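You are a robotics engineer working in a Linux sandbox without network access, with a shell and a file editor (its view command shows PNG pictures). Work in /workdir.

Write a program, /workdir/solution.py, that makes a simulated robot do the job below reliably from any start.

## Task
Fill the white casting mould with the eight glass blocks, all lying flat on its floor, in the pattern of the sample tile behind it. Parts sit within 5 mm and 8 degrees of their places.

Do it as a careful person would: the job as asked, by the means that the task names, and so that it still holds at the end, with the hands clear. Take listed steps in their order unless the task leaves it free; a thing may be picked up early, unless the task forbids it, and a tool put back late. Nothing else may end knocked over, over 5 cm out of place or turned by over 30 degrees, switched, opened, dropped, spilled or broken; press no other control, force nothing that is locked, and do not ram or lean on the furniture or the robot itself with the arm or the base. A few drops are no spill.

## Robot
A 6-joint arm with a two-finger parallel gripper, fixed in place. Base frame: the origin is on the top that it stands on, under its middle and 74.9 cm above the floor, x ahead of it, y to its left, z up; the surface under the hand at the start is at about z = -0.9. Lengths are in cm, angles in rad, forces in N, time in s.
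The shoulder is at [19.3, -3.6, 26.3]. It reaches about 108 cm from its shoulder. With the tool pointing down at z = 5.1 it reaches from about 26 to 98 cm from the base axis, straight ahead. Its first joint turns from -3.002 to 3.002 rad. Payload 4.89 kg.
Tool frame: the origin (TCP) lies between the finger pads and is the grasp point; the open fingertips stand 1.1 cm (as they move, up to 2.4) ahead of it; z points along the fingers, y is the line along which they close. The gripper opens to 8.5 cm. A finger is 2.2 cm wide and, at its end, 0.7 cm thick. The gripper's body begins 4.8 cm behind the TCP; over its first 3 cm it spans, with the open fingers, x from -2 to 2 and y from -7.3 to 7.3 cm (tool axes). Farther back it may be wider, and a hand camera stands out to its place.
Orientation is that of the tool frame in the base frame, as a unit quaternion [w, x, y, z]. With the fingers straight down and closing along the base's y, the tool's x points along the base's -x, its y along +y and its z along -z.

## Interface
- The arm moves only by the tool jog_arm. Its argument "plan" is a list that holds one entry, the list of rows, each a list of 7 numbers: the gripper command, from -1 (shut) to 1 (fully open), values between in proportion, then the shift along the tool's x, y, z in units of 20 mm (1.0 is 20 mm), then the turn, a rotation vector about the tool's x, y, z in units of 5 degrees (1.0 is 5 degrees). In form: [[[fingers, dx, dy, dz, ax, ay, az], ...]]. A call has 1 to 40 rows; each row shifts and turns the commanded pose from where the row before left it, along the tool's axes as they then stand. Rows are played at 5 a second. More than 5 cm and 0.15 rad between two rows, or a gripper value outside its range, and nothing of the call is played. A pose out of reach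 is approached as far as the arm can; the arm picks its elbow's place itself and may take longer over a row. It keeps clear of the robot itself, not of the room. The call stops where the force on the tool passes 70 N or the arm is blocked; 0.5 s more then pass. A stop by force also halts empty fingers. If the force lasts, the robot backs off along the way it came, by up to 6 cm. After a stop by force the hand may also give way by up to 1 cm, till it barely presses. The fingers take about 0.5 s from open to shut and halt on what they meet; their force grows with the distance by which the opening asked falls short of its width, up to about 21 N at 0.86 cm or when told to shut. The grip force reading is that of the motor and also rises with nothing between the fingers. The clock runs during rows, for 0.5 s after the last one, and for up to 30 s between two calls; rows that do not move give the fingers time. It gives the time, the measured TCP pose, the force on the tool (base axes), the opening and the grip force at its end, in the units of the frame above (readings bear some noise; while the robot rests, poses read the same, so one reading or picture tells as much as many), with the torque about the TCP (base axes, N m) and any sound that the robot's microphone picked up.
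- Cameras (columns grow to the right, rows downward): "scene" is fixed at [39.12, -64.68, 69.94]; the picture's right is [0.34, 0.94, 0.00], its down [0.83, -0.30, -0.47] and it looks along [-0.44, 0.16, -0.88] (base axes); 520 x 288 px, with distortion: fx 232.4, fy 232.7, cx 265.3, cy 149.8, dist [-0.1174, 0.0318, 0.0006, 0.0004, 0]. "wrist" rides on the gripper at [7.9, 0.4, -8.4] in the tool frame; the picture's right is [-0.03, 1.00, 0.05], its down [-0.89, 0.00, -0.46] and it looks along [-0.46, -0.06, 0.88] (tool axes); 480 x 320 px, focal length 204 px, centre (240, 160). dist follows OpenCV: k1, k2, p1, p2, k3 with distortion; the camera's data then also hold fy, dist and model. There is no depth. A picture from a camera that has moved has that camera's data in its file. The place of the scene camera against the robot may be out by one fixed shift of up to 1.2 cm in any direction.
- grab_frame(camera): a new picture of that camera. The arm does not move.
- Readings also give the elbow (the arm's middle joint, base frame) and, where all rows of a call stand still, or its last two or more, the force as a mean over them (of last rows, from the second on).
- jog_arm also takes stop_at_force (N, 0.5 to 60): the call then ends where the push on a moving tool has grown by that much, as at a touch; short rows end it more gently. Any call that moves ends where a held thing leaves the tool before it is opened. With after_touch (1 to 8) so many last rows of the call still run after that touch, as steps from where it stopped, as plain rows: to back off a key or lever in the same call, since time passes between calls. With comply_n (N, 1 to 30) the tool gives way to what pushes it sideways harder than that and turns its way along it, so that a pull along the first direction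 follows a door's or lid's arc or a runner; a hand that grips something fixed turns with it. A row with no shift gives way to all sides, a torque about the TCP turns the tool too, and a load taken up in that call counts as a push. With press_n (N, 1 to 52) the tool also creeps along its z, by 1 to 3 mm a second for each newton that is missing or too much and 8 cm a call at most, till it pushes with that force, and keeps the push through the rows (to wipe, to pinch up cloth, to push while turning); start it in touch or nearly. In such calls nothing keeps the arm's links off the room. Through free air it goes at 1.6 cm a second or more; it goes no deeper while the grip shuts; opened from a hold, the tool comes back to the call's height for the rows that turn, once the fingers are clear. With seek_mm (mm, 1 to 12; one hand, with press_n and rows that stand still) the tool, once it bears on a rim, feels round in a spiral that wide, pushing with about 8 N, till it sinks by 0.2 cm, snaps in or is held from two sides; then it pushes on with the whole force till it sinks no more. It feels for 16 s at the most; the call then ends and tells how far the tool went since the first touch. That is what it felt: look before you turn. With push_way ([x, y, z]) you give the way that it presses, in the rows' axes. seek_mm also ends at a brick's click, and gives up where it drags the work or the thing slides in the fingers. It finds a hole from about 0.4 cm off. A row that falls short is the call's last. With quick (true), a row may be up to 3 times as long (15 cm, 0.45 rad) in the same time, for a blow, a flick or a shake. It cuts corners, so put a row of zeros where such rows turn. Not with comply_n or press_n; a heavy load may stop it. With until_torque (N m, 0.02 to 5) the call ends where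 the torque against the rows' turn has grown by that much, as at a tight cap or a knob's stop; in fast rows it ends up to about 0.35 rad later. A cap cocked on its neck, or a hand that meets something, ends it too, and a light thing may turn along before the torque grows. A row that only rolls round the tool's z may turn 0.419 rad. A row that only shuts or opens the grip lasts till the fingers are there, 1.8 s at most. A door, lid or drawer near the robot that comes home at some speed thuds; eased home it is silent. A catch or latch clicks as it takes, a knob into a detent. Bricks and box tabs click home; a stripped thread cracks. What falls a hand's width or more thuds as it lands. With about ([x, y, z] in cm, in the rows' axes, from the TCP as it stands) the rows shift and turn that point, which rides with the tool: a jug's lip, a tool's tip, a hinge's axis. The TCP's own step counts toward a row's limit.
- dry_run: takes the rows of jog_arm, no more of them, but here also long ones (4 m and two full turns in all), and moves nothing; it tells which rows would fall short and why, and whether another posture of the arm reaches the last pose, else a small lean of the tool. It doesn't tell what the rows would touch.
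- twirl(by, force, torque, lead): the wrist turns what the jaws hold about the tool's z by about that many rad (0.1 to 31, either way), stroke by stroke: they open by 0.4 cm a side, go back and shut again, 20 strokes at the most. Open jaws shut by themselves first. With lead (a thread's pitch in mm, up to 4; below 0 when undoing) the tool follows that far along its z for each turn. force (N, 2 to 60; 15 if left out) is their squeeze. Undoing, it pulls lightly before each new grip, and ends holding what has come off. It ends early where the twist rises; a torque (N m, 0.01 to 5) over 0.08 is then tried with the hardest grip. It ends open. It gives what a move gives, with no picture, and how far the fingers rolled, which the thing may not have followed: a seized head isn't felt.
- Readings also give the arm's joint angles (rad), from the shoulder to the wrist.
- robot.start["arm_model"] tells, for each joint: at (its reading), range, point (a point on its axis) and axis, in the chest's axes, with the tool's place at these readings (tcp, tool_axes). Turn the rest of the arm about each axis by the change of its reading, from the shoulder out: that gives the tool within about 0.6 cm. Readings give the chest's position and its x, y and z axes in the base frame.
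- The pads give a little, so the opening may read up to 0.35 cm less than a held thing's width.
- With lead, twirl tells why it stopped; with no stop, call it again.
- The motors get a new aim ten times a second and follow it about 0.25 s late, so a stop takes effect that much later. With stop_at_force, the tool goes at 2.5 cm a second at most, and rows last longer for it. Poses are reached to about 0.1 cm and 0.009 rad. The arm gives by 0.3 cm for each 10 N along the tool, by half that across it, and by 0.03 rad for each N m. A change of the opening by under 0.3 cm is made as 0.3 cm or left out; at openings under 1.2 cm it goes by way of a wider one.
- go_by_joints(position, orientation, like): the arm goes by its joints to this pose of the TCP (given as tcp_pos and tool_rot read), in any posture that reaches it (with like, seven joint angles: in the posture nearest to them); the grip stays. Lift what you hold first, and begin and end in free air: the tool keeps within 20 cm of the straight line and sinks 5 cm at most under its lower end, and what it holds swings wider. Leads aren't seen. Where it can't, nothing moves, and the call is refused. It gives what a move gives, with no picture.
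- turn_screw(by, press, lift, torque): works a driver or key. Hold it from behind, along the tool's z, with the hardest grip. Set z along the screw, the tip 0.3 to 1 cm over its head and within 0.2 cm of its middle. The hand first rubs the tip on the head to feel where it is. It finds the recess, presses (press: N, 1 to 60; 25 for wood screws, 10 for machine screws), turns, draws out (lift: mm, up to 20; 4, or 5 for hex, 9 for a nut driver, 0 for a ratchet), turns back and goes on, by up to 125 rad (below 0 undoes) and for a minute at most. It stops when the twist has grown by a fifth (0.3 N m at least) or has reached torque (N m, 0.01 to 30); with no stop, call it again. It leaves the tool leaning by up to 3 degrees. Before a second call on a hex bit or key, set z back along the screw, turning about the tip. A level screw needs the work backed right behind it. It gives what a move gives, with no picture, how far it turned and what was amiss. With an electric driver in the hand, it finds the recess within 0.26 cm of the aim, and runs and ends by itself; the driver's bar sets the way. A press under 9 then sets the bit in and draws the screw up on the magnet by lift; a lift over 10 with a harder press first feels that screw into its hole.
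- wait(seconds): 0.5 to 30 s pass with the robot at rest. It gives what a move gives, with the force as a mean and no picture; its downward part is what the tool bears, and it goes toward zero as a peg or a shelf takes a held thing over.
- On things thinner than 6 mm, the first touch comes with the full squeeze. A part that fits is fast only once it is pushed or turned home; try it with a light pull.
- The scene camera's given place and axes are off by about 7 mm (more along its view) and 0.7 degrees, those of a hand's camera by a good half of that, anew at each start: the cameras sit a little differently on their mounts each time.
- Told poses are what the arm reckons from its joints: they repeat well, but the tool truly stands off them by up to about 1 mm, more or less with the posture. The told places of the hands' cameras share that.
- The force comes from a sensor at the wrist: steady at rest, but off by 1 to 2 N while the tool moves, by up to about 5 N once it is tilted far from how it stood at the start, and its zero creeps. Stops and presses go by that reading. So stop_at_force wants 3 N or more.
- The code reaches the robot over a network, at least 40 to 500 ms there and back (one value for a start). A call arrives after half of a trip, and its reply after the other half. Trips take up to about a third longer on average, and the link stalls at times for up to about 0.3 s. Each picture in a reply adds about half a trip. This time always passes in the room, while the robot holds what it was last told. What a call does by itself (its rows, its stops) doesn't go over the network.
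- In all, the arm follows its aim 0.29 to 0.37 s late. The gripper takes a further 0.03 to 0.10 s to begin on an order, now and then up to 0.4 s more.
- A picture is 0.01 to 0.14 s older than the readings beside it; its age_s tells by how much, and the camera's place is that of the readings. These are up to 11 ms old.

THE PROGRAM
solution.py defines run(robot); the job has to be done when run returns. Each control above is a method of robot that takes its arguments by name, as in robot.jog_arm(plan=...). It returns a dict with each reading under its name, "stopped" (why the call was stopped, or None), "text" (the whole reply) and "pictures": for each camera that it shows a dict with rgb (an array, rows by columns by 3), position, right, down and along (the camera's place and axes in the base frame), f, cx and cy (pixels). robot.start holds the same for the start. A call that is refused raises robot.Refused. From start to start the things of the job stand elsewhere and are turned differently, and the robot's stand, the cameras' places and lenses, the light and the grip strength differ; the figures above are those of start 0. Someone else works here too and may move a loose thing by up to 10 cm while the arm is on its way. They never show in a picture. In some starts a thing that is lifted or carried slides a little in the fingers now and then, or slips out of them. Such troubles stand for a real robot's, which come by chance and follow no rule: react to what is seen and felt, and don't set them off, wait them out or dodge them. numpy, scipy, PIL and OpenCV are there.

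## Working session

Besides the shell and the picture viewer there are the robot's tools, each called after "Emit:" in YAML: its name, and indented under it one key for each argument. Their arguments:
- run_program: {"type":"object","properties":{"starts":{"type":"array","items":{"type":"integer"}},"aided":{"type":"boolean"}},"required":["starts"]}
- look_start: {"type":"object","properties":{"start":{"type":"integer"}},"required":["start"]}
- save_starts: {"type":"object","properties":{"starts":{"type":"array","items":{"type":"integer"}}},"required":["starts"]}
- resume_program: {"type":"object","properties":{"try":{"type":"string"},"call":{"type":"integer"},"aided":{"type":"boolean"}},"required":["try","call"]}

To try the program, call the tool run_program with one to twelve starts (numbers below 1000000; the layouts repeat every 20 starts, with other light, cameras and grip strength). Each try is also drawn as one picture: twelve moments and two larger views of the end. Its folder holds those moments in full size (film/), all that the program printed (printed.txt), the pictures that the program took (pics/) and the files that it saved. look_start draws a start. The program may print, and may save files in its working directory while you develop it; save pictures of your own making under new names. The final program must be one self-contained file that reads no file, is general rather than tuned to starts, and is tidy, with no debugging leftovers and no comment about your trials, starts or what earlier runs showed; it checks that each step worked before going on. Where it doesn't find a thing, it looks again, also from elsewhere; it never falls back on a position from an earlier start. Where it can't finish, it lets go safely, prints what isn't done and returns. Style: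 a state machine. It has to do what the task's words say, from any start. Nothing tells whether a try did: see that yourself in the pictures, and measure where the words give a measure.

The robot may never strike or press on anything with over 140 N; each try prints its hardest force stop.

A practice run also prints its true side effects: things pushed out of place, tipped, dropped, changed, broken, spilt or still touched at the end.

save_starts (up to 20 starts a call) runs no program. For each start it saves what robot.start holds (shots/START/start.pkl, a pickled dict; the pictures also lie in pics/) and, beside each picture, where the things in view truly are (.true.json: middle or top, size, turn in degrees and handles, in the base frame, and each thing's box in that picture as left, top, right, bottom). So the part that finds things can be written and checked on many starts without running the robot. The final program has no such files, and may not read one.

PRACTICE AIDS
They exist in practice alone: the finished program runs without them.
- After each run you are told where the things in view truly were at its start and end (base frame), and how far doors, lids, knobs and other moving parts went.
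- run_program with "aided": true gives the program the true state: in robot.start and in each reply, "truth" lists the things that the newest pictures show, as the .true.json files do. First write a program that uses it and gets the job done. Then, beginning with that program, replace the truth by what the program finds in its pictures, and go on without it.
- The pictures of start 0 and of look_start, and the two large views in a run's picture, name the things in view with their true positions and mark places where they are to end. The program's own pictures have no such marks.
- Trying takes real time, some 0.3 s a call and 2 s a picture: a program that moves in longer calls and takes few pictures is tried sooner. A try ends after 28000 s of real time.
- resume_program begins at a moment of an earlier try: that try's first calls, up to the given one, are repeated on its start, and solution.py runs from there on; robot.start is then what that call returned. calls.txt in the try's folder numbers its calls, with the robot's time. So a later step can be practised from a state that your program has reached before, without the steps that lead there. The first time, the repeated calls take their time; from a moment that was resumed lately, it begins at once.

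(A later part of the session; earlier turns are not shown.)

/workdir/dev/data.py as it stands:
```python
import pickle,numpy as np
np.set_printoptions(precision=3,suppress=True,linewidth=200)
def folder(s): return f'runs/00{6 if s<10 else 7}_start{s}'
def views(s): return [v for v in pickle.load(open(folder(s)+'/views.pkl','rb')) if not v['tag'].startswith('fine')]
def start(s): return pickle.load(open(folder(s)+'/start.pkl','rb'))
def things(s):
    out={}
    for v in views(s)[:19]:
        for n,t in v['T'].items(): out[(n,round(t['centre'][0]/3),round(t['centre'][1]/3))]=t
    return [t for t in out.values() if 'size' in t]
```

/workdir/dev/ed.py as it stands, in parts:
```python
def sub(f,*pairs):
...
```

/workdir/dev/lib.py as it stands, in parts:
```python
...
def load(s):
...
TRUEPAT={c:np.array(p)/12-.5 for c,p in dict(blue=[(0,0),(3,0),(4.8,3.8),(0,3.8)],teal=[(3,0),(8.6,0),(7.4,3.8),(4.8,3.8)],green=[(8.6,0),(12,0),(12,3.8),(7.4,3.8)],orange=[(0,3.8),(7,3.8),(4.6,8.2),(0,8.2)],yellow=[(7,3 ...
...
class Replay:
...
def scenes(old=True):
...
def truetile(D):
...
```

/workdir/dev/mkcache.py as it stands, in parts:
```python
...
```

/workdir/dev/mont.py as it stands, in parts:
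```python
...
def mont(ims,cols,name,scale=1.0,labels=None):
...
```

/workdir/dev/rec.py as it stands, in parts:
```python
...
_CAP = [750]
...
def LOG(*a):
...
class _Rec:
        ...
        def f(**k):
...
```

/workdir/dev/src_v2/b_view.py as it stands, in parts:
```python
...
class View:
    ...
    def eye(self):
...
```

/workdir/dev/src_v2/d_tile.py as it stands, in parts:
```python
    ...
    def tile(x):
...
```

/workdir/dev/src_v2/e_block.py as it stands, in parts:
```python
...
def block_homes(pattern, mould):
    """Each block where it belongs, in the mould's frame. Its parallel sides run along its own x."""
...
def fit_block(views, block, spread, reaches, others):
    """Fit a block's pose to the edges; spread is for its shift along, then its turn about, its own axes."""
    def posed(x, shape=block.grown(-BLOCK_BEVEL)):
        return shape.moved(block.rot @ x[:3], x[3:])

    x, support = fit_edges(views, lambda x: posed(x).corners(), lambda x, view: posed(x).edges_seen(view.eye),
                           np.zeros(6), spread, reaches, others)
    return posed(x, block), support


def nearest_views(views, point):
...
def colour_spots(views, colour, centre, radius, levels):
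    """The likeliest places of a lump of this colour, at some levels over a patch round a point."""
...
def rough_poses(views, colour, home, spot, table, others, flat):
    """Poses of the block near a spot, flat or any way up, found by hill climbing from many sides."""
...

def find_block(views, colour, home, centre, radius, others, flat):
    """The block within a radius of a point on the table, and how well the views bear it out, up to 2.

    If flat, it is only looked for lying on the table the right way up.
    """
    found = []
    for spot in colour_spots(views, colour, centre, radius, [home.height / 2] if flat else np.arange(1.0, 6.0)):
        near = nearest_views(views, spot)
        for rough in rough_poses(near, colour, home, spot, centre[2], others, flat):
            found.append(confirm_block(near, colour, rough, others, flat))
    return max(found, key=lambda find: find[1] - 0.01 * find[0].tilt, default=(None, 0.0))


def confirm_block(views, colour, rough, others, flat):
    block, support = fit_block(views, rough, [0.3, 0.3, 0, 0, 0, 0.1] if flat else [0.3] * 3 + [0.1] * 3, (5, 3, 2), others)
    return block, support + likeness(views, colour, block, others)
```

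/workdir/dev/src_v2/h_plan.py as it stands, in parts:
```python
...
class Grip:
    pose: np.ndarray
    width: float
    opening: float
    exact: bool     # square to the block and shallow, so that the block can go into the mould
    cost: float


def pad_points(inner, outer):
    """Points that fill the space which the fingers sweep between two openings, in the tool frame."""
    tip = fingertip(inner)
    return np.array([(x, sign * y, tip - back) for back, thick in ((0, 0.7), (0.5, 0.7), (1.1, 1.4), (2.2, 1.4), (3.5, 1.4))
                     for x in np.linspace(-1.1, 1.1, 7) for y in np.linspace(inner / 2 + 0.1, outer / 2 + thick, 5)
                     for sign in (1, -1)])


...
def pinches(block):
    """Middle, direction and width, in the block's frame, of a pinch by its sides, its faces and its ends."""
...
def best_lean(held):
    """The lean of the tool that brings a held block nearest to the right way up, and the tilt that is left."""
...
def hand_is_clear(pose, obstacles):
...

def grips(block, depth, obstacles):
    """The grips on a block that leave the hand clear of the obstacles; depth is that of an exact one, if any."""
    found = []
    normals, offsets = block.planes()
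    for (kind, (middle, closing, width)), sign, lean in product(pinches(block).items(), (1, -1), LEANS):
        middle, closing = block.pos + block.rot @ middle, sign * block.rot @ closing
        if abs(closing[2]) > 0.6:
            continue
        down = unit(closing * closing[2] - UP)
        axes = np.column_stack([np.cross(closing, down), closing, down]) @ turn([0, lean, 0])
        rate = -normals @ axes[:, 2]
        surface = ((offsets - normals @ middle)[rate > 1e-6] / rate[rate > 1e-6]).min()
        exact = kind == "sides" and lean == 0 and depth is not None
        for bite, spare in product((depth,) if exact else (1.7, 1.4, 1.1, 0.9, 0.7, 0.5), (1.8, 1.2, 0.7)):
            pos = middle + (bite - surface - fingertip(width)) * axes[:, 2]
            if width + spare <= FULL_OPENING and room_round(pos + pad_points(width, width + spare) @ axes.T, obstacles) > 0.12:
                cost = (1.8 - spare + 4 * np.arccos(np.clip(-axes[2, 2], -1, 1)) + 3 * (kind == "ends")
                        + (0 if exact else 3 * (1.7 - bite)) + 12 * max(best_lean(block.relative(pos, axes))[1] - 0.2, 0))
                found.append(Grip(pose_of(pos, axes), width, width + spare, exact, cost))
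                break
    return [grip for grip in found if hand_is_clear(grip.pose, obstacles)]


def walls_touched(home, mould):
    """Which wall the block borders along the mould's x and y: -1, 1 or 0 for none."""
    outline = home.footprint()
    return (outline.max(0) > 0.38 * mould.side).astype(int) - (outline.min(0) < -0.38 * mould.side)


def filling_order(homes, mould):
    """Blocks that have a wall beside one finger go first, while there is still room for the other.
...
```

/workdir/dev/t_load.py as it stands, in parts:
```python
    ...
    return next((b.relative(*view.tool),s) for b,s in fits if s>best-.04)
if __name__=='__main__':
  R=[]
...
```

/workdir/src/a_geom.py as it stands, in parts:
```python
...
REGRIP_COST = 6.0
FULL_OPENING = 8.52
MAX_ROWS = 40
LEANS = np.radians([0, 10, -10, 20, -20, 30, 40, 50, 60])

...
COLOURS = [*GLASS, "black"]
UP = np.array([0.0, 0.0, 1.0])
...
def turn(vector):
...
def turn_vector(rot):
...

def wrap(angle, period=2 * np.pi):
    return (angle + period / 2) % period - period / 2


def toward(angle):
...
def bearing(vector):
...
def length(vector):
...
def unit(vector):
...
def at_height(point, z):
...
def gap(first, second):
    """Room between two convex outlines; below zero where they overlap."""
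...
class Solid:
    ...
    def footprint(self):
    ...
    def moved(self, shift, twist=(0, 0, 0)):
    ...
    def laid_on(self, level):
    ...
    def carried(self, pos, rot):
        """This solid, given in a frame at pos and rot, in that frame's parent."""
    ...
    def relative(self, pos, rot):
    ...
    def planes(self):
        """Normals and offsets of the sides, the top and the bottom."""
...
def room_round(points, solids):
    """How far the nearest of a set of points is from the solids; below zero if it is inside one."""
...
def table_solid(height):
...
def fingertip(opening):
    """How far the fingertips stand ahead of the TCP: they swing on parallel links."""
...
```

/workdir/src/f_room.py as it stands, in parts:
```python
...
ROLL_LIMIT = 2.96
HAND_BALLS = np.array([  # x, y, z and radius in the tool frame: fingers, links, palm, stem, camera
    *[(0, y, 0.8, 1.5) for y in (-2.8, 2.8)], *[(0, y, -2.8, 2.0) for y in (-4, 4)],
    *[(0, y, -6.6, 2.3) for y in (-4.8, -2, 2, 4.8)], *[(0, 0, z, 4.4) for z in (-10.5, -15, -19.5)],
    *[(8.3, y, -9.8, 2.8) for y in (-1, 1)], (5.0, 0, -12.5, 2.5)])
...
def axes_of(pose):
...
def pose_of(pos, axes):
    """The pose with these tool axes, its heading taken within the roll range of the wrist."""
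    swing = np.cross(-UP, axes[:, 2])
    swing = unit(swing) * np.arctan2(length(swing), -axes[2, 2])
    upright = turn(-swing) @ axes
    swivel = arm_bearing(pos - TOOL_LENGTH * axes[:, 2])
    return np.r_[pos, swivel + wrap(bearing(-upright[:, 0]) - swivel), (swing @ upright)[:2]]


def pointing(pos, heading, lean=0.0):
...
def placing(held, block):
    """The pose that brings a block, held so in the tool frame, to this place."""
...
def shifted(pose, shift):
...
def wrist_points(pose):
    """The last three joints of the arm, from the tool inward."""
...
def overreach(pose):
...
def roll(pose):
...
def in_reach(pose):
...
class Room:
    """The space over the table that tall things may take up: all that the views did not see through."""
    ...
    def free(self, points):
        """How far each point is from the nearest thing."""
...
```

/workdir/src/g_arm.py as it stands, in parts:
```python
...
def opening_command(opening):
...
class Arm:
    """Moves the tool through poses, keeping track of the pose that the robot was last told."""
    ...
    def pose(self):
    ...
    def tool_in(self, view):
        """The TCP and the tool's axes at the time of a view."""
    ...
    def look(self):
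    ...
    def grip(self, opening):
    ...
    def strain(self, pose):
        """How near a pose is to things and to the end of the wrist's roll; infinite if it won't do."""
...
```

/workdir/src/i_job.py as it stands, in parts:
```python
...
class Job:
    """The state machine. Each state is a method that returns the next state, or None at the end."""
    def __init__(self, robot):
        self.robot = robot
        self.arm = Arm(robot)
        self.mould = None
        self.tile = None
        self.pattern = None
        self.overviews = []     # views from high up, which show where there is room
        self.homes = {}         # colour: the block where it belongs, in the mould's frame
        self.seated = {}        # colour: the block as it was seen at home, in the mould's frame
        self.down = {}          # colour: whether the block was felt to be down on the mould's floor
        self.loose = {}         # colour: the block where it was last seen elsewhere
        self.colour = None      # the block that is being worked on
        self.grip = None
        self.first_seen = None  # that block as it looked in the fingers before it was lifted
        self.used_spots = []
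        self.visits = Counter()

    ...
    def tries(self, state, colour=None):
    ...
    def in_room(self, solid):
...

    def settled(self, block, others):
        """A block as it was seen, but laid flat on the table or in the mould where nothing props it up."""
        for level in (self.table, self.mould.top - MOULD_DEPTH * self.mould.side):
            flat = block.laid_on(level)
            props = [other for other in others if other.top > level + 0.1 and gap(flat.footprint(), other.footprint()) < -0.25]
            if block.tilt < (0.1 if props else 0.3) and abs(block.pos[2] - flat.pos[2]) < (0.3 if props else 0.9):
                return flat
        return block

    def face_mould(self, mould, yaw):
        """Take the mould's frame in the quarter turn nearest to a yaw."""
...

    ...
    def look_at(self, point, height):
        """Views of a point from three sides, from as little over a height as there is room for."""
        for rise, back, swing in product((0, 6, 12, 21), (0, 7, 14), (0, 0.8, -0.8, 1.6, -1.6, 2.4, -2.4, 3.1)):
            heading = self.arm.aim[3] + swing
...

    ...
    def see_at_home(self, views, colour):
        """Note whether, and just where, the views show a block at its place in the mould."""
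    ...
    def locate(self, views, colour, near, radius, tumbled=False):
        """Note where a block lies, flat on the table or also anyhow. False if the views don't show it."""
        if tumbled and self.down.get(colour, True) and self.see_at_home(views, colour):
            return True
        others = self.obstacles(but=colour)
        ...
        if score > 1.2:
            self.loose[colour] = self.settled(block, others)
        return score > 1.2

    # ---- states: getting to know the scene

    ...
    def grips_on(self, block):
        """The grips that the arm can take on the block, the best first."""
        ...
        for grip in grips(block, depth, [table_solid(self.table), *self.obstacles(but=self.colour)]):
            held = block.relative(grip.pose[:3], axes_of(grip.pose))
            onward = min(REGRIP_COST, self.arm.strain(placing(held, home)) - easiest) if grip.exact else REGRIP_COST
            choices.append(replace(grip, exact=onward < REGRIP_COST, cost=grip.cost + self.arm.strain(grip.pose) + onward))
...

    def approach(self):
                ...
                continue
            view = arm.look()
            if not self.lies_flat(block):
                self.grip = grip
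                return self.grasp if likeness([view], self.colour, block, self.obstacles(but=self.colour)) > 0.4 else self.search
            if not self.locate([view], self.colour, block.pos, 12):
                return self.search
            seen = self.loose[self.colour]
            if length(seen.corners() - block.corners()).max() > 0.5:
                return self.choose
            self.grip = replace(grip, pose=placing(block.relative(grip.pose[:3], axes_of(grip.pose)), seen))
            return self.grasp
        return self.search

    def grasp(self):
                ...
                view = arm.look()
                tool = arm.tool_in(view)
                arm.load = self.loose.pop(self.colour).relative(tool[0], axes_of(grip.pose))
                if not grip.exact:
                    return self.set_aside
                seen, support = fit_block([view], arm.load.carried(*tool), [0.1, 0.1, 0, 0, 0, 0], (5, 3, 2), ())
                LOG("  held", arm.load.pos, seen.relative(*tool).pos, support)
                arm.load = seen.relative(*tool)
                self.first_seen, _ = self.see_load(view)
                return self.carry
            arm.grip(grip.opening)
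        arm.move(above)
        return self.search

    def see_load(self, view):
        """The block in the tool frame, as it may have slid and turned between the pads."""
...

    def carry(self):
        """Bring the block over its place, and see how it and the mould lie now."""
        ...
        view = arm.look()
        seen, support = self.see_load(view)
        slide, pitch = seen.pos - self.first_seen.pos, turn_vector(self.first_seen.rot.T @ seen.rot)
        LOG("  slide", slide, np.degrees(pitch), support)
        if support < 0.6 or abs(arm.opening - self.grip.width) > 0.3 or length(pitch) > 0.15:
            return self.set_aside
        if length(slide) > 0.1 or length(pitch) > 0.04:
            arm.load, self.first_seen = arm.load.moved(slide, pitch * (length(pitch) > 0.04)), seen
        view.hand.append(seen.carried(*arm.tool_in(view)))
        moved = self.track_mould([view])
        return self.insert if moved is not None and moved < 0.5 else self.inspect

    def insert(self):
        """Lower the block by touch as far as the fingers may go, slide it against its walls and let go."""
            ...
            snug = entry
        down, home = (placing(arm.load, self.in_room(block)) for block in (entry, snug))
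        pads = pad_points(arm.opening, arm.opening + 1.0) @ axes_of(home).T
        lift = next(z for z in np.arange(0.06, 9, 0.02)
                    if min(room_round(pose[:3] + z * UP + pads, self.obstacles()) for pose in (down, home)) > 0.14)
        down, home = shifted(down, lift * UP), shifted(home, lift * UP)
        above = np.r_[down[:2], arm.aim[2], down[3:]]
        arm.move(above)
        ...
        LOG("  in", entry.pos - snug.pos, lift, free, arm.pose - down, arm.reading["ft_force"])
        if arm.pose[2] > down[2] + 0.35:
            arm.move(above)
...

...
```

```bash
cd /workdir/dev; cat > e_tmp.py <<'E'
from ed import sub
def cut(f,a,b,new):
    s=open('../src/'+f).read(); i=s.index(a); j=s.index(b,i) if b else len(s); open('../src/'+f,'w').write(s[:i]+new+s[j:])
sub('a_geom.py','''def wrap(angle''','''def turn_between(first, second):
    """The shortest turn from one direction to another, as a vector."""
    axis = np.cross(first, second)
    return unit(axis) * np.arctan2(length(axis), first @ second)


def wrap(angle''',
'[0, 10, -10, 20, -20, 30, 40, 50, 60])','[0, 10, -10, 20, -20, 30, -30, 40, 50, 60])\nSKEWS = (0.0, 0.3, -0.3)')
sub('f_room.py','''    swing = np.cross(-UP, axes[:, 2])
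    swing = unit(swing) * np.arctan2(length(swing), -axes[2, 2])
''','''    swing = turn_between(-UP, axes[:, 2])
''')
sub('e_block.py','''spread is for its shift along, then its turn about, its own axes."""''','''spread is for its shift along, then its turn about, the base's axes."""''',
'''        return shape.moved(block.rot @ x[:3], x[3:])''','''        return shape.moved(x[:3], x[3:] @ block.rot)''')
cut('e_block.py','def find_block','def confirm_block','''def rested(block, table, others):
    """The block with its lowest face laid level on whatever is under it."""
    normals, _ = block.planes()
    block = replace(block, rot=turn(turn_between(normals[normals[:, 2].argmin()], -UP)) @ block.rot)
    level = max([table] + [other.top for other in others if gap(block.footprint(), other.footprint()) < -0.35])
    return block.moved((level - block.bottom) * UP)


def find_block(views, colour, home, centre, radius, others, flat):
    """The block within a radius of a point on the table, and how well the views bear it out, up to 2.

    If flat, it is only looked for lying on the table the right way up.
    """
    found = []
    for spot in colour_spots(views, colour, centre, radius, [home.height / 2] if flat else np.arange(1.0, 6.0)):
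        near = nearest_views(views, spot)
        for block in rough_poses(near, colour, home, spot, centre[2], others, flat):
            if not flat:
                block, score = confirm_block(near, colour, block, others, flat=False)
                if any(gap(block.footprint(), other.footprint()) < 0.2 for other in others):
                    found.append((block, score - 0.06))
                block = rested(block, centre[2], others)
            found.append(confirm_block(near, colour, block, others, flat=True))
    return max(found, key=lambda find: find[1] - 0.015 * find[0].tilt, default=(None, 0.0))


''')
sub('h_plan.py','''    pose: np.ndarray
    width''','''    pose: np.ndarray
    held: Solid     # the block in the tool frame, once the fingers have shut on it
    width''')
cut('h_plan.py','def grips(','def walls_touched','''def grips(block, depth, obstacles):
    """The grips on a block that leave the hand clear of the obstacles; depth is that of an exact one, if any.

    In a skewed grip, the block turns square to the fingers as they shut.
    """
    found = []
    normals, offsets = block.planes()
    obstacles = [thing for thing in obstacles if room_round(block.pos[None], [thing]) < 18]
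    for (kind, (middle, closing, width)), sign, lean, skew in product(pinches(block).items(), (1, -1), LEANS, SKEWS):
        middle, closing = block.pos + block.rot @ middle, sign * block.rot @ closing
        if abs(closing[2]) > 0.72 or (skew and kind == "ends"):
            continue
        down = unit(closing * closing[2] - UP)
        square = np.column_stack([np.cross(closing, down), closing, down]) @ turn([0, lean, 0])
        axes, span = turn(skew * down) @ square, (width + 2.2 * abs(np.sin(skew))) / np.cos(skew)
        rate = -normals @ square[:, 2]
        surface = ((offsets - normals @ middle)[rate > 1e-6] / rate[rate > 1e-6]).min()
        exact = kind == "sides" and lean == skew == 0 and depth is not None
        for bite, spare in product((depth,) if exact else (1.7, 1.4, 1.1, 0.9, 0.7, 0.5), (1.8, 1.2, 0.7)):
            ahead = bite - surface - fingertip(width)
            pos, held = middle + ahead * axes[:, 2], block.relative(middle + ahead * square[:, 2], square)
            if span + spare <= FULL_OPENING and room_round(pos + pad_points(width, span + spare) @ axes.T, obstacles) > 0.12:
                cost = (1.8 - spare + 4 * length(turn_between(-UP, axes[:, 2])) + 3 * (kind == "ends") + 10 * abs(skew)
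                        + (0 if exact else 3 * (1.7 - bite)) + 12 * max(best_lean(held)[1] - 0.2, 0))
                found.append(Grip(pose_of(pos, axes), held, width, span + spare, exact, cost))
                break
    return [grip for grip in found if hand_is_clear(grip.pose, obstacles)]


''')
sub('h_plan.py','def pad_points','@lru_cache(64)\ndef pad_points')
cut('i_job.py','    def settled(','    def face_mould','')
cut('i_job.py','    def see_load(','    def carry','')
sub('i_job.py','self.settled(block, others)','block',
'        self.first_seen = None  # that block as it looked in the fingers before it was lifted\n','',
'(0, 6, 12, 21), (0, 7, 14), ','(0, 6, 12, 21), (0, 7, 14, 21), ',
'''            held = block.relative(grip.pose[:3], axes_of(grip.pose))
            onward = min(REGRIP_COST, self.arm.strain(placing(held, home)) - easiest)''','''            onward = min(REGRIP_COST, self.arm.strain(placing(grip.held, home)) - easiest)''',
'''                view = arm.look()
                tool = arm.tool_in(view)
                arm.load = self.loose.pop(self.colour).relative(tool[0], axes_of(grip.pose))
                if not grip.exact:
                    return self.set_aside
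                seen, support = fit_block([view], arm.load.carried(*tool), [0.1, 0.1, 0, 0, 0, 0], (5, 3, 2), ())
                LOG("  held", arm.load.pos, seen.relative(*tool).pos, support)
                arm.load = seen.relative(*tool)
                self.first_seen, _ = self.see_load(view)
                return self.carry
''','''                block, arm.load = self.loose.pop(self.colour), grip.held
                if not grip.exact:
                    return self.set_aside
                view = arm.look()
                tool = arm.tool_in(view)
                block = replace(block, rot=tool[1] @ grip.held.rot)
                arm.load = fit_block([view], block, [0.1, 0.1, 0, 0, 0, 0], (5, 3, 2), ())[0].relative(*tool)
                LOG("  held", grip.held.pos, arm.load.pos)
                return self.carry
''',
'''        seen, support = self.see_load(view)
        slide, pitch = seen.pos - self.first_seen.pos, turn_vector(self.first_seen.rot.T @ seen.rot)
        LOG("  slide", slide, np.degrees(pitch), support)
        if support < 0.6 or abs(arm.opening - self.grip.width) > 0.3 or length(pitch) > 0.15:
            return self.set_aside
        if length(slide) > 0.1 or length(pitch) > 0.04:
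            arm.load, self.first_seen = arm.load.moved(slide, pitch * (length(pitch) > 0.04)), seen
        view.hand.append(seen.carried(*arm.tool_in(view)))
''','''        tool = arm.tool_in(view)
        block = arm.load.carried(*tool)
        seen, support = max((fit_block([view], block.moved(-slide * UP), [0, 0, 0.3, 0, 0, 0], (5, 3, 2), ())
                             for slide in (0, 0.4)), key=lambda fit: fit[1] + 0.1 * fit[0].top)
        LOG("  slide", block.top - seen.top, support)
        if abs(arm.opening - self.grip.width) > 0.3 or support < 0.6 - 0.1 * self.tries(self.carry):
            return self.set_aside
        if seen.top < block.top - 0.18:
            arm.load = seen.relative(*tool)
        view.hand.append(seen)
''',
'''        down, home = (placing(arm.load, self.in_room(block)) for block in (entry, snug))
        pads = pad_points(arm.opening, arm.opening + 1.0) @ axes_of(home).T
        lift = next(z for z in np.arange(0.06, 9, 0.02)
                    if min(room_round(pose[:3] + z * UP + pads, self.obstacles()) for pose in (down, home)) > 0.14)
        down, home = shifted(down, lift * UP), shifted(home, lift * UP)
''','''        down, home = (placing(arm.load, self.in_room(block)) for block in (entry, snug))
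        lift = next(z for z in np.arange(0.06, 20, 0.02) if self.finger_room(shifted(home, z * UP), 1.0) > 0.14)
        down, home = shifted(down, lift * UP), shifted(home, lift * UP)
        down = next(pose for pose in np.linspace(down, home, 11) if self.finger_room(pose, 0.0) > 0.08)
''',
'arm.pose[2] > down[2] + 0.35:','arm.pose[2] > down[2] + 0.42:',
'''    def insert(self):''','''    def finger_room(self, pose, spare):
        """How far the fingers would stay from everything at a pose, even when opened wider by some."""
        pads = pad_points(self.arm.opening, self.arm.opening + spare)
        return room_round(pose[:3] + pads @ axes_of(pose).T, self.obstacles())

    def insert(self):''',
'''        return score > 1.2

''','''        return score * (score > 1.2)

''',
'''also anyhow. False if the views don't show it."""
        if tumbled and self.down.get(colour, True) and self.see_at_home(views, colour):
            return True''','''also anyhow. Gives how well it shows, 0 for not at all."""
        if tumbled and self.down.get(colour, True) and self.see_at_home(views, colour):
            return 2.0''',
'''            if not self.locate([view], self.colour, block.pos, 12):''','''            if self.locate([view], self.colour, block.pos, 12) < (1.2 if self.tries(self.search) else 1.55):''')
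E
python e_tmp.py; cat >> ed.py <<'E'
def cut(f,a,b,new):
    s=open('/workdir/src/'+f).read(); i=s.index(a); j=s.index(b,i) if b else len(s); open('/workdir/src/'+f,'w').write(s[:i]+new+s[j:])
E
cat > sab.py <<'E'

# ======== development only: drops made on purpose, to exercise the recovery
_CAP[0] = 1300
_J = []
_init = Job.__init__
def _new_init(self, robot):
    _init(self, robot); _J[:] = [self, np.random.default_rng(int(robot.start['pictures']['wrist']['rgb'].sum()) % 100000)]
    self.to_drop = set(_J[1].choice(COLOURS, 4, replace=False))
Job.__init__ = _new_init
_play = Arm.play
def _new_play(self, poses, **o):
    import sys
    job, rng = _J; f = sys._getframe(); names = []
    while f: names.append(f.f_code.co_name); f = f.f_back
    if self.load is not None and 'carry' in names and job.colour in job.to_drop:
        job.to_drop.discard(job.colour)
        k = rng.choice([i for i, p in enumerate(poses[:-1]) if length((p[:3] - job.mould.pos)[:2]) < 11])
        end = shifted(poses[k], np.r_[rng.normal(size=2) * .7, rng.choice([0.5, 0.5, 4])])
        _play(self, poses[:k + 1] + [end])
        self.reading = self.robot.jog_arm(plan=[[[opening_command(self.opening + 1)] + [0] * 6] * 3 + [[-1, 0, 0, -.2, 0, 0, 0]] * 4])
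        self.aim = self.pose
        LOG('  SABOTAGE', job.colour)
        raise Slipped
    return _play(self, poses, **o)
Arm.play = _new_play
E
cd ..; dev/build.sh dev/sab.py; python dev/t_block.py 0 1 | tail -5
```

```text
1737 solution.py
 [0.04 0.05 0.4  1.83]
 [0.12 0.13 1.38 1.94]]
101 [[0.   0.   0.01 1.6 ]
 [0.04 0.04 0.39 1.89]
 [0.12 0.12 1.43 1.96]]
```

Emit:
run_program:
  starts: [0,5,6,7]
  aided: true

```text
start 0: the program ran to its end; ended at 797 s after 646 calls; force stops 0; side effects: none; picture: runs/014_start0/film.png
truly, at the start (base frame, cm): casting mould middle [20.6, -54.4, 0.2], turned -108.0 degrees; blue glass block middle [30.0, -23.1, 0.1], turned -31.0 degrees; teal glass block middle [25.5, -77.1, 0.1], turned 52.0 degrees; green glass block middle [9.8, -39.5, 0.1], turned -99.0 degrees; orange glass block middle [15.1, -76.1, 0.1], turned -120.0 degrees; yellow glass block middle [25.7, -40.5, 0.1], turned -39.0 degrees; purple glass block middle [7.1, -62.9, 0.1], turned -153.0 degrees; red glass block middle [19.1, -67.2, 0.1], turned -82.0 degrees; black glass block middle [43.8, -38.0, 0.1], turned 18.0 degrees; powder stock jar middle [-10.1, -70.0, 4.9], turned -75.0 degrees
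truly, at the end (base frame, cm): casting mould middle [20.7, -54.3, 0.2], turned -108.0 degrees; blue glass block middle [18.0, -49.9, 1.4], turned -108.0 degrees; teal glass block middle [17.0, -53.0, 1.4], turned -108.0 degrees; green glass block middle [15.8, -56.4, 1.4], turned -108.0 degrees; orange glass block middle [21.5, -52.0, 1.4], turned -108.0 degrees; yellow glass block middle [20.0, -56.3, 1.4], turned -108.0 degrees; purple glass block middle [25.6, -52.1, 1.4], turned -108.0 degrees; red glass block middle [24.3, -55.5, 1.4], turned -108.0 degrees; black glass block middle [23.3, -59.0, 1.4], turned -107.0 degrees; sample board middle [45.9, -53.0, 7.0], turned -119.0 degrees; powder stock jar middle [-10.1, -70.0, 4.9], turned -75.0 degrees; powder stock jar middle [9.4, -92.7, 4.9], turned -43.0 degrees
All eight blocks lie in the mould.

start 5: the program ran to its end; ended at 790 s after 612 calls; force stops 0; side effects: none; picture: runs/014_start5/film.png
truly, at the start (base frame, cm): casting mould middle [22.8, -54.9, 0.2], turned -99.0 degrees; blue glass block middle [29.0, -24.0, 0.1], turned -72.0 degrees; teal glass block middle [28.4, -73.2, 0.1], turned -56.0 degrees; green glass block middle [7.7, -41.1, 0.1], turned -178.0 degrees; orange glass block middle [28.5, -82.2, 0.1], turned -141.0 degrees; yellow glass block middle [26.7, -35.9, 0.1], turned -41.0 degrees; purple glass block middle [5.7, -59.0, 0.1], turned -140.0 degrees; red glass block middle [20.5, -69.9, 0.1], turned -85.0 degrees; black glass block middle [36.2, -32.6, 0.1], turned 136.0 degrees; sample board middle [47.9, -54.3, 7.4], turned -120.0 degrees; clay pot middle [26.3, -8.0, 1.4], turned -92.0 degrees
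truly, at the end (base frame, cm): casting mould middle [22.8, -54.8, 0.2], turned -99.0 degrees; blue glass block middle [19.3, -50.4, 1.5], turned -99.0 degrees; teal glass block middle [18.8, -53.7, 1.5], turned -99.0 degrees; green glass block middle [18.4, -57.6, 1.5], turned -99.0 degrees; orange glass block middle [23.2, -52.4, 1.5], turned -99.0 degrees; yellow glass block middle [22.5, -57.2, 1.5], turned -99.0 degrees; purple glass block middle [27.5, -51.6, 1.5], turned -99.0 degrees; red glass block middle [26.9, -55.4, 1.5], turned -98.0 degrees; black glass block middle [26.3, -59.3, 1.5], turned -99.0 degrees; sample board middle [47.9, -54.3, 7.4], turned -120.0 degrees
All eight blocks lie in the mould.

start 6: the program ran to its end; ended at 659 s after 538 calls; force stops 0; side effects: none; picture: runs/014_start6/film.png
truly, at the start (base frame, cm): casting mould middle [25.6, -63.8, 0.8], turned -94.0 degrees; blue glass block middle [39.0, -36.6, 0.7], turned -66.0 degrees; teal glass block middle [42.0, -82.3, 0.7], turned 98.0 degrees; green glass block middle [9.8, -52.1, 0.7], turned -84.0 degrees; orange glass block middle [36.6, -92.1, 0.7], turned 39.0 degrees; yellow glass block middle [28.0, -47.3, 0.7], turned -119.0 degrees; purple glass block middle [12.4, -69.0, 0.7], turned -51.0 degrees; red glass block middle [29.4, -80.2, 0.7], turned -102.0 degrees; black glass block middle [38.3, -49.9, 0.7], turned 163.0 degrees; clay pot middle [25.7, -22.1, 1.9], turned -52.0 degrees; blue glass puck middle [35.3, -21.0, 0.5], turned -98.0 degrees; support bar middle [32.7, -9.1, 0.3], turned -6.0 degrees; pen pot middle [56.4, -31.9, 4.3], turned 68.0 degrees; support bar middle [31.9, -1.5, 0.3], turned -2.0 degrees
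truly, at the end (base frame, cm): casting mould middle [24.4, -63.8, 0.8], turned -96.0 degrees; blue glass block middle [20.5, -59.4, 2.1], turned -96.0 degrees; teal glass block middle [20.2, -62.9, 2.1], turned -96.0 degrees; green glass block middle [19.6, -67.3, 2.1], turned -96.0 degrees; orange glass block middle [24.8, -61.2, 2.1], turned -96.0 degrees; yellow glass block middle [24.2, -66.1, 2.1], turned -97.0 degrees; purple glass block middle [29.3, -60.2, 2.1], turned -96.0 degrees; red glass block middle [28.8, -64.2, 2.1], turned -97.0 degrees; black glass block middle [28.4, -68.4, 2.1], turned -96.0 degrees; sample board middle [50.0, -63.6, 8.5], turned -76.0 degrees; powder stock jar middle [-7.3, -59.8, 5.3], turned -17.0 degrees; kitchen roll middle [57.0, -87.2, 11.0], turned 15.0 degrees
truly, parts that move: small spray bottle trigger turns from 0 (shut) to 20 (open) degrees: -0 at the start, -0 to -0 on the way, -0 at the end
All eight blocks lie in the mould.

start 7: the program ran to its end; ended at 777 s after 576 calls; force stops 0; side effects: none; picture: runs/014_start7/film.png
truly, at the start (base frame, cm): casting mould middle [21.7, -58.4, 0.2], turned -96.0 degrees; blue glass block middle [21.9, -43.6, 0.1], turned -22.0 degrees; teal glass block middle [42.0, -73.9, 0.1], turned 111.0 degrees; green glass block middle [9.5, -49.3, 0.1], turned -34.0 degrees; orange glass block middle [21.4, -77.5, 0.1], turned 89.0 degrees; yellow glass block middle [31.5, -44.0, 0.1], turned -68.0 degrees; purple glass block middle [15.0, -69.0, 0.1], turned 62.0 degrees; red glass block middle [29.7, -74.9, 0.1], turned -22.0 degrees; black glass block middle [39.8, -45.5, 0.1], turned 137.0 degrees; kitchen roll middle [46.5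, -31.5, 10.6], turned -54.0 degrees; sample board middle [53.0, -56.7, 7.1], turned -70.0 degrees; blue glass puck middle [45.2, -11.8, 0.0], turned -133.0 degrees; clay pot middle [30.8, -14.5, 1.4], turned -102.0 degrees
truly, at the end (base frame, cm): casting mould middle [30.2, -59.9, 0.2], turned -95.0 degrees; blue glass block middle [26.6, -56.1, 1.4], turned -95.0 degrees; teal glass block middle [26.3, -59.2, 1.4], turned -95.0 degrees; green glass block middle [26.2, -63.0, 1.4], turned -94.0 degrees; orange glass block middle [30.4, -57.6, 1.4], turned -95.0 degrees; yellow glass block middle [30.0, -62.1, 1.4], turned -95.0 degrees; purple glass block middle [34.5, -56.6, 1.4], turned -96.0 degrees; red glass block middle [34.0, -60.2, 1.4], turned -95.0 degrees; black glass block middle [33.8, -63.9, 1.4], turned -95.0 degrees; sample board middle [53.0, -56.7, 7.1], turned -70.0 degrees; pen pot middle [-1.2, -77.7, 3.8], turned -20.0 degrees
All eight blocks lie in the mould.
```

```bash
cd /workdir; python dev/sum.py 014
```

```text
014_start0 read_sample:2 approach:24 search:12 grasp:22 carry:13 lost:6 inspect:14 set_aside:9 pat[0.15] proud 0 score≥1.02 | err 0.22 yaw 1 tilt 0 dz 0.0 #646
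014_start5 read_sample:2 approach:22 grasp:20 carry:14 lost:4 search:8 inspect:16 set_aside:9 insert:10 nudge:1 pat[0.15] proud 0 score≥1.00 | err 0.27 yaw 1 tilt 0 dz 0.0 #612
014_start6 approach:20 grasp:20 carry:13 inspect:14 gauge:9 set_aside:8 lost:4 search:5 pat[0.13] proud 0 score≥1.25 | err 0.29 yaw 1 tilt 0 dz 0.0 #538
014_start7 read_sample:2 measure_mould:2 approach:20 grasp:18 carry:11 lost:4 search:7 inspect:15 set_aside:7 insert:7 gauge:9 nudge:2 pat[0.13] proud 0 score≥1.15 | err 0.24 yaw 1 tilt 0 dz 0.0 #576
```

```bash
cd /workdir; cat > dev/rep.py <<'E'
import sys,re,glob
for d in sorted(sum((glob.glob(f'/workdir/runs/{a}*') for a in sys.argv[1:]),[])):
    print('==',d[-11:]); on=False; line=''
    for l in open(d+'/log.txt'):
        l=re.sub(r'\s+',' ',l).strip(); w=l.split()
        if not w: continue
        if w[0][0].isdigit() and w[1] in('lost','search','nudge','scan') and not on: on=True; line=w[2].upper()+w[3]+' '
        if not on: continue
        if w[0][0].isdigit():
            if w[1] not in('choose','approach','inspect'): line+=w[1]+' '
            if w[1] in('gauge','withdraw'): on=False; print(line)
        elif w[0]=='block':
            n=[float(x) for x in re.findall(r'-?\d+\.?\d*',l)]
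            if len(n)==11:
                e=sum((a-b)**2 for a,b in zip(n[1:4],n[6:9]))**.5
                if n[5] or n[10] or e>1 or n[0]<1.55 or abs((n[4]-n[9]+180)%360-180)>6: line+='<%s %.2f e%.1f t%d/%d y%d> '%(w[1][:3],n[0],e,n[5],n[10],(n[4]-n[9]+180)%360-180)
            elif len(n)==6:
                if n[5] or n[0]<1.55: line+='<%s %.2f t%d> '%(w[1][:3],n[0],n[5])
            else: line+='<%s none> '%w[1]
        elif w[0]=='width' and abs(float(w[1])-float(w[2]))>.3: line+='w%s/%s '%(w[1],w[2])
        elif w[0] in('STOP','KEY','DRY'): line+=dict(STOP='! ',KEY=l[4:44]+' ',DRY='dry ')[w[0]]
    if on: print(line)
E
python dev/rep.py 014
```

```text
== /014_start0
RED#71 search grasp carry lost search grasp set_aside ! grasp carry insert gauge 
PURPLE#199 lost search <pur 1.77 e0.3 t90/90 y0> grasp set_aside ! search dry dry dry dry dry dry dry dry grasp carry insert gauge 
BLACK#284 lost search <bla 1.89 e0.4 t90/90 y0> search <bla 1.80 e0.4 t90/90 y0> grasp set_aside ! search grasp carry insert gauge 
ORANGE#455 lost search <ora 1.76 e0.6 t49/50 y0> grasp set_aside ! lost search grasp carry insert gauge 
YELLOW#545 lost search <yel 1.90 e0.5 t180/180 y0> search dry dry dry dry dry dry dry dry <yel 1.78 e0.4 t180/180 y0> grasp set_aside ! the forearm leant on something, up to 80 hardest press of base, trunk or arm so f stops so far 1 hardest press of base, trunk or arm so f stops so far 1 hardest press of base, trunk or arm so f stops so far 1 search hardest press of base, trunk or arm so f stops so far 1 hardest press of base, trunk or arm so f stops so far 1 hardest press of base, trunk or arm so f stops so far 1 <yel 1.93 e0.5 t90/90 y0> hardest press of base, trunk or arm so f stops so far 1 grasp hardest press of base, trunk or arm so f stops so far 1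 hardest press of base, trunk or arm so f stops so far 1 hardest press of base, trunk or arm so f stops so far 1 set_aside hardest press of base, trunk or arm so f stops so far 1 hardest press of base, trunk or arm so f stops so far 1 ! hardest press of base, trunk or arm so f stops so far 1 hardest press of base, trunk or arm so f stops so far 1 hardest press of base, trunk or arm so f stops so far 1 hardest press of base, trunk or arm so f stops so far 1 hardest press of base, trunk or arm so f stops so far 1 grasp hardest press of base, trunk or arm so f stops so far 1 hardest press of base, trunk or arm so f stops so far 1 hardest press of base, trunk or arm so f stops so far 1 carry hardest press of base, trunk or arm so f stops so far 1 insert hardest press of base, trunk or arm so f stops so far 1 hardest press of base, trunk or arm so f stops so far 1 hardest press of base, trunk or arm so f stops so far 1 hardest press of base, trunk or arm so f stops so far 1 hardest press of base, trunk or arm so f stops so far 1 hardest press of base, trunk or arm so f stops so far 1 hardest press of base, trunk or arm so f stops so far 1 hardest press of base, trunk or arm so f stops so far 1 gauge 
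== /014_start5
RED#78 lost search grasp set_aside ! grasp carry insert gauge 
BLACK#258 search grasp set_aside ! grasp carry lost search <bla 1.62 e0.4 t180/180 y1> grasp set_aside ! search <bla 1.75 e0.4 t90/90 y0> grasp set_aside ! search grasp carry insert gauge 
GREEN#403 lost search nudge ! search gauge 
ORANGE#501 lost search grasp set_aside ! grasp carry insert gauge 
== /014_start6
TEAL#110 lost search grasp set_aside ! grasp carry insert gauge 
GREEN#272 lost search gauge 
BLUE#318 lost search grasp set_aside ! grasp carry insert gauge 
YELLOW#430 lost search grasp carry insert ! <gre 1.43 e1.5 t54/0 y154> carry set_aside ! grasp w0.48/3.84 search gauge 
== /014_start7
RED#98 lost search <red 1.69 e0.2 t13/11 y0> grasp set_aside ! grasp carry insert gauge 
PURPLE#219 lost search <pur 1.62 e0.3 t89/90 y0> grasp set_aside ! search grasp carry insert gauge 
BLACK#299 lost search grasp set_aside ! grasp carry insert gauge 
GREEN#391 lost search nudge ! search nudge ! search gauge 
```

```bash
cd /workdir; grep -v "hardest\|stops so far\|seat" runs/014_start0/log.txt | grep -B14 -A3 "forearm leant" | cut -c1-200; grep -h DRY runs/014*/log.txt | cut -c1-160 | sed -n '1p;9p'; grep -B12 "block green 1.43" runs/014_start6/log.txt | cut -c1-150; cat > dev/t.py <<'E'
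from lib import *
r=Replay('014_start0')
for i,(n,k,o) in enumerate(r.calls):
    if 'forearm leant' in o['text']: print(i,o['text'][:900]); print(r.calls[i-2][2]['text'][:500])
    if n=='dry_run' and 'every row' not in o['text'] and 'every row' not in r.calls[i-1][2]['text'] and r.calls[i-1][0]!='dry_run': print(i,o['text'][:400]); print([c[2]['tcp_pos'] for c in r.calls[:i] if 'tcp_pos' in c[2]][-1],[c[2]['joint angles'] for c in r.calls[:i] if 'tcp_pos' in c[2]][-1])
print(r.start['arm_model'])
E
python dev/t.py
```

```text
  DRY would fall short: row 4, 5 (row 4: the arm would meet the robot's body; short by 2.7 cm and 0.0 rad; no clear posture reaches the 
  DRY would fall short: row 2, 3 (row 2: the arm would meet the robot's body; short by 0.8 cm and 0.0 rad; no clear posture reaches the 
  mould [ 0.01  0.03 -0.  ] -0.02 1.00
  block yellow 1.78 ([  7.25 -52.58   0.13] -131.32 180.00) TRUE [7.6, -52.3, 0.1] -132 180
687.90 inspect yellow   #569
  mould [ 0.02 -0.06 -0.  ] 0.01 1.00
695.60 choose yellow   #578
695.60 approach yellow   #578
  grip ([  6.67 -53.44   1.9    0.85  -0.    -0.52] 3.96 5.76 False 25.99)
702.20 grasp yellow   #582
  width 4.00 3.96 [-0.04 -0.06  0.11 -0.   -0.    0.  ]
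708.40 set_aside yellow   #585
  aside 1.41 [ 15.96 -67.08   4.     0.85   0.     1.05] 1.57
  STOP stopped in row 18: the arm was blocked (forearm on something (-3.30 0.30 -2.00)
  KEY the forearm leant on something, up to 80 N 
722.10 search yellow   #590
  block yellow 1.93 ([ 15.82 -68.19   1.6 ] -20.61 90.00) TRUE [15.6, -68.2, 1.1] -21 90
728.90 choose yellow   #599
  DRY would fall short: row 4, 5 (row 4: the arm would meet the robot's body; short by 0.6 cm and 0.07 rad; no clear posture reaches the
  DRY would fall short: row 2, 3 (row 2: the arm would meet the robot's body; short by 0.7 cm and 0.0 rad; no clear posture reaches the 
  slide -0.01 1.00
  mould [0.01 0.05 0.  ] -0.06 1.00
565.70 insert yellow   #460
  STOP stopped in row 9: the force on the tool changed by as much a (0.40 -0.70 0.20)
  in [0. 0. 0.] 0.78 False [ 0.   -0.04  1.49  0.    0.   -0.01] (0.40 -0.70 0.20)
570.30 inspect yellow   #463
  mould [-0.02 -0.07  0.  ] 0.01 0.99
  seat red [-0.02  0.08 -0.  ] 0.13 1.88
  seat teal [-0.16 -0.16 -0.  ] 0.08 1.85
  seat purple [-0.09  0.22 -0.  ] 2.71 1.76
  seat black [ 0.14  0.17 -0.  ] -0.80 1.75
  seat green [-0.08  0.5  -0.  ] 1.53 1.34
  block green 1.43 ([ 21.17 -67.68   3.43] 61.96 54.08) TRUE [21.7, -67.3, 2.1] -93 0
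230 would fall short: row 4, 5 (row 4: the arm would meet the robot's body; short by 0.6 cm and 0.07 rad; no clear posture reaches the last pose from here; it does with the tool turned by [0.0, 0.262, 0.0] rad about the base axes)
[4.52, -59.15, 6.88] [-1.758, 1.133, 0.0, 0.88, 0.972, 1.733, -0.094]
555 would fall short: row 2, 3 (row 2: the arm would meet the robot's body; short by 0.7 cm and 0.0 rad; no clear posture reaches the last pose from here; it does with the tool turned by [0.035, 0.262, 0.0] rad about the base axes)
[18.21, -57.66, 12.09] [-1.592, 0.48, 0.0, 1.874, 2.354, 1.571, 0.089]
587 clock: 719.2
tcp_pos: [15.74, -67.14, 5.44]
tool_rot: [-0.454, -0.355, 0.789, -0.21]
ft_force: [-3.3, 0.3, -2.0]
moment: [-0.05, -0.18, 0.3]
grip_width: 4.0
finger_force: 20.5
joint angles: [-1.381, 1.042, 0.0, 1.806, 3.67, 2.321, -2.566]
elbow: [13.62, -35.9, 47.71]
joints allow a turn about the tool's z of: [5.585, -0.349]
the forearm leant on something, up to 80 N
chest position: [-0.01, 0.01, 26.3]
chest axes: [[1.0, 0.0, 0.0], [0.0, 1.0, 0.0], [0.0, 0.0, 1.0]]
hardest press of base, trunk or arm so far: 80 N
stops so far: 1
stopped in row 18: the arm was blocked (forearm on something outside); the commanded pose is now the measured one
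every row is in reach
{'at': [-1.83713, 0.09512, 0.0, 1.8017, 1.89839, 1.5708, -1.83748], 'range': [[-2.96706, 2.96706], [-1.65806, 1.95477], [0.0, 0.0], [0.03491, 2.86234], [-1.15192, 4.76475], [-2.96706, 2.96706], [-3.05433, 3.05433]], 'point': [[6.0, 0.0, 0.0], [19.31, -3.63, 0.0], [19.31, -3.63, 0.0], [5.61, -4.08, 42.31], [-4.16, -39.9, 29.76], [8.09, -43.25, 29.76], [5.45, -52.91, 19.77]], 'axis': [[0.0, 0.0, 1.0], [0.9647, -0.2632, 0.0], [0.0, 0.0, 0.0], [0.9647, -0.2632, 0.0], [-0.9647, 0.2632, 0.0], [0.2632, 0.9647, -0.0016], [-0.0004, -0.0015, -1.0]], 'slides': [False, False, False, False, False, False, False], 'tcp': [5.45, -52.93, 5.57], 'tool_axes': [[-1.0, -0.0003, 0.0004], [-0.0003, 1.0, -0.0015], [-0.0004, -0.0015, -1.0]]}
```

```bash
cd /workdir; cat > dev/t.py <<'E'
from lib import *
def fk(model,q):
    R=np.eye(3); t=np.zeros(3); P=[]
    for a,p,ax,x in zip(model['at'],model['point'],model['axis'],q):
        p=np.array(p); P.append(R@p+t); r=turn(np.array(ax)*(x-a)); t=t+R@(p-r@p); R=R@r
    return np.array(P+[R@model['tcp']+t])+26.3*UP
for name in ('014_start0','013_start15'):
  r=Replay(name); a=Arm(r)
  for i,(n,k,o) in enumerate(r.calls):
    if 'forearm leant' in o['text']:
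        a.reading=o; print(name,i,a.pose); print(fk(r.start['arm_model'],o['joint angles'])[3:]); print(wrist_points(a.pose))
E
python dev/t.py; ls runs/014_start0/film; cp solution.py /tmp/keep.py; cat > solution.py <<'E'
def run(robot):
    robot.grab_frame(camera="scene")
E
sed -n 586,591p runs/014_start0/calls.txt | cut -c1-100
```

```text
014_start0 587 [ 15.74 -67.14   5.44   0.85   0.01   1.05]
[[ 13.61 -35.91  47.74]
 [ 15.75 -47.05  10.23]
 [ 28.22 -44.66  10.23]
 [ 23.82 -57.89  12.57]
 [ 15.75 -67.19   5.5 ]]
[[ 29.49 -51.3   17.51]
 [ 28.2  -44.61  10.2 ]
 [ 15.04 -47.13  10.2 ]]
013_start15 360 [ 15.61 -94.82   7.1   -1.41  -0.    -0.35]
[[  4.33 -40.01  40.55]
 [  2.18 -76.54  26.47]
 [ 14.85 -77.29  26.47]
 [ 14.86 -90.04  20.35]
 [ 15.67 -94.77   6.99]]
[[ 14.24 -86.72  29.86]
 [ 14.8  -77.3   26.54]
 [  1.43 -76.5   26.54]]
013_start15 361 [ 15.73 -96.78   5.9   -1.41   0.01  -0.35]
[[  4.38 -41.12  36.93]
 [  2.29 -78.52  25.34]
 [ 14.97 -79.23  25.34]
 [ 14.93 -92.    19.27]
 [ 15.62 -96.78   5.91]]
[[ 14.52 -88.63  28.65]
 [ 15.04 -79.22  25.31]
 [  1.66 -78.48  25.31]]
00_0s.png
01_39s.png
02_68s.png
03_110s.png
04_140s.png
05_201s.png
06_254s.png
07_355s.png
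08_438s.png
09_605s.png
10_707s.png
11_797s.png
586 710.0 s dry_run
587 714.1 s jog_arm
588 719.2 s jog_arm
589 720.7 s jog_arm
590 722.1 s jog_arm
591 722.2 s dry_run
```

```bash
cd /workdir; cp /tmp/keep.py solution.py; python - <<'E'
import sys; sys.path.insert(0,'dev')
from mont import mont
from PIL import Image; import numpy as np
ims=[np.array(Image.open('runs/014_start0/film/'+f).convert('RGB')) for f in ('10_707s.png','09_605s.png','01_39s.png','04_140s.png')]
print(ims[0].shape); mont(ims,2,'v/a.png',1)
E
```

```text
(400, 640, 3)
```

View /workdir/v/a.png

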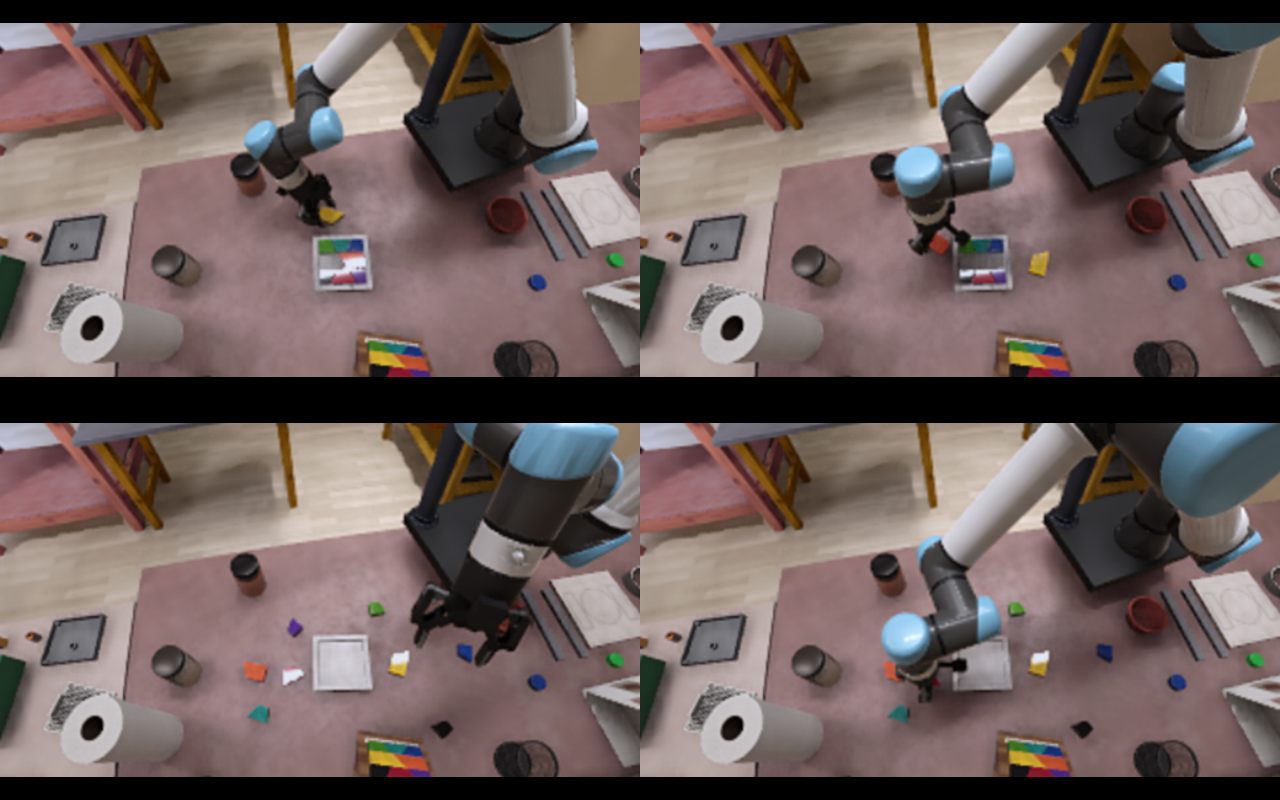

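```bash
cd /workdir; python dev/mkcache.py 013 | tail -1; cat > dev/t_grips.py <<'E'
from lib import *
class R0: pass
def mkjob(D):
    m=D['mould']; c=at_height(m.pos,m.bottom); tile=truetile(D)
    j=Job.__new__(Job); j.mould=m; j.seated={}; j.down={}; j.visits=Counter(); j.used_spots=[]
    behind=unit(at_height(tile.pos-m.pos,0))+toward(tile.yaw+np.pi/2); j.face_mould(m,bearing(behind)-np.pi/2)
    j.homes=H=block_homes(TRUEPAT,j.mould); j.loose={t['name'].split()[0]:replace(H[t['name'].split()[0]],pos=np.array(t['centre']),rot=turn(np.radians(t['yaw'])*UP)).laid_on(m.bottom) for t in D['things'] if 'glass block' in t['name']}
    j.arm=a=Arm.__new__(Arm); a.load=None; a.room=Room(D['over'],c,[m,*j.loose.values()],tile); j.tile=tile; a.aim=pointing(c+12*UP,0)
    return j
def why(j,pose):
    room=j.arm.room; h=(room.free(pose[:3]+HAND_BALLS[:,:3]@axes_of(pose).T)-HAND_BALLS[:,3]).min(); w=(room.free(wrist_points(pose))-5.5).min()
    return 'reach' if overreach(shifted(pose,5*UP))>0 else 'roll' if roll(pose)>ROLL_LIMIT-.12 else 'near' if not in_reach(pose) else 'ok' if min(h,w)>1 else 'hand' if h<w else 'wrist'
if __name__=='__main__':
  C=Counter(); n=0; T=time.time(); worst=[]
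  for name,D in scenes(False):
    j=mkjob(D); n+=1
    for col in filling_order(j.homes,j.mould):
        j.colour=col; b=j.loose[col]; G=j.grips_on(b)
        if not G or G[0].cost>12: worst.append((name[9:],col[:3],G and round(G[0].cost),G and G[0].exact))
        if G and not G[0].exact:
            E=[g for g in grips(b,.9,[table_solid(j.table),*j.obstacles(but=col)]) if g.exact]
            C[' '.join(sorted(why(j,g.pose)+'>'+why(j,placing(g.held,j.in_room(j.homes[col]))) for g in E))]+=1
        j.seated[col]=j.homes[col]; del j.loose[col]
  print(n,sum(C.values()),time.time()-T,C.most_common(14)); print(worst)
E
python dev/t_grips.py
```

```text
20
20 69 33.01599645614624 [('wrist>ok wrist>roll', 19), ('wrist>ok wrist>ok', 8), ('ok>roll roll>ok', 7), ('ok>ok ok>roll', 7), ('reach>ok reach>roll', 5), ('ok>ok roll>roll', 5), ('ok>ok ok>ok', 5), ('roll>roll wrist>ok', 4), ('reach>ok reach>ok', 4), ('hand>ok hand>ok', 2), ('roll>ok wrist>ok', 1), ('ok>ok roll>ok', 1), ('hand>ok ok>roll', 1)]
[('1', 'blu', 12, False), ('9', 'bla', 14, False), ('15', 'bla', 12, np.True_), ('15', 'ora', 20, False), ('14', 'bla', 12, False), ('10', 'bla', 18, np.True_), ('13', 'blu', 13, False), ('11', 'ora', 17, False), ('11', 'yel', 16, np.True_)]
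```

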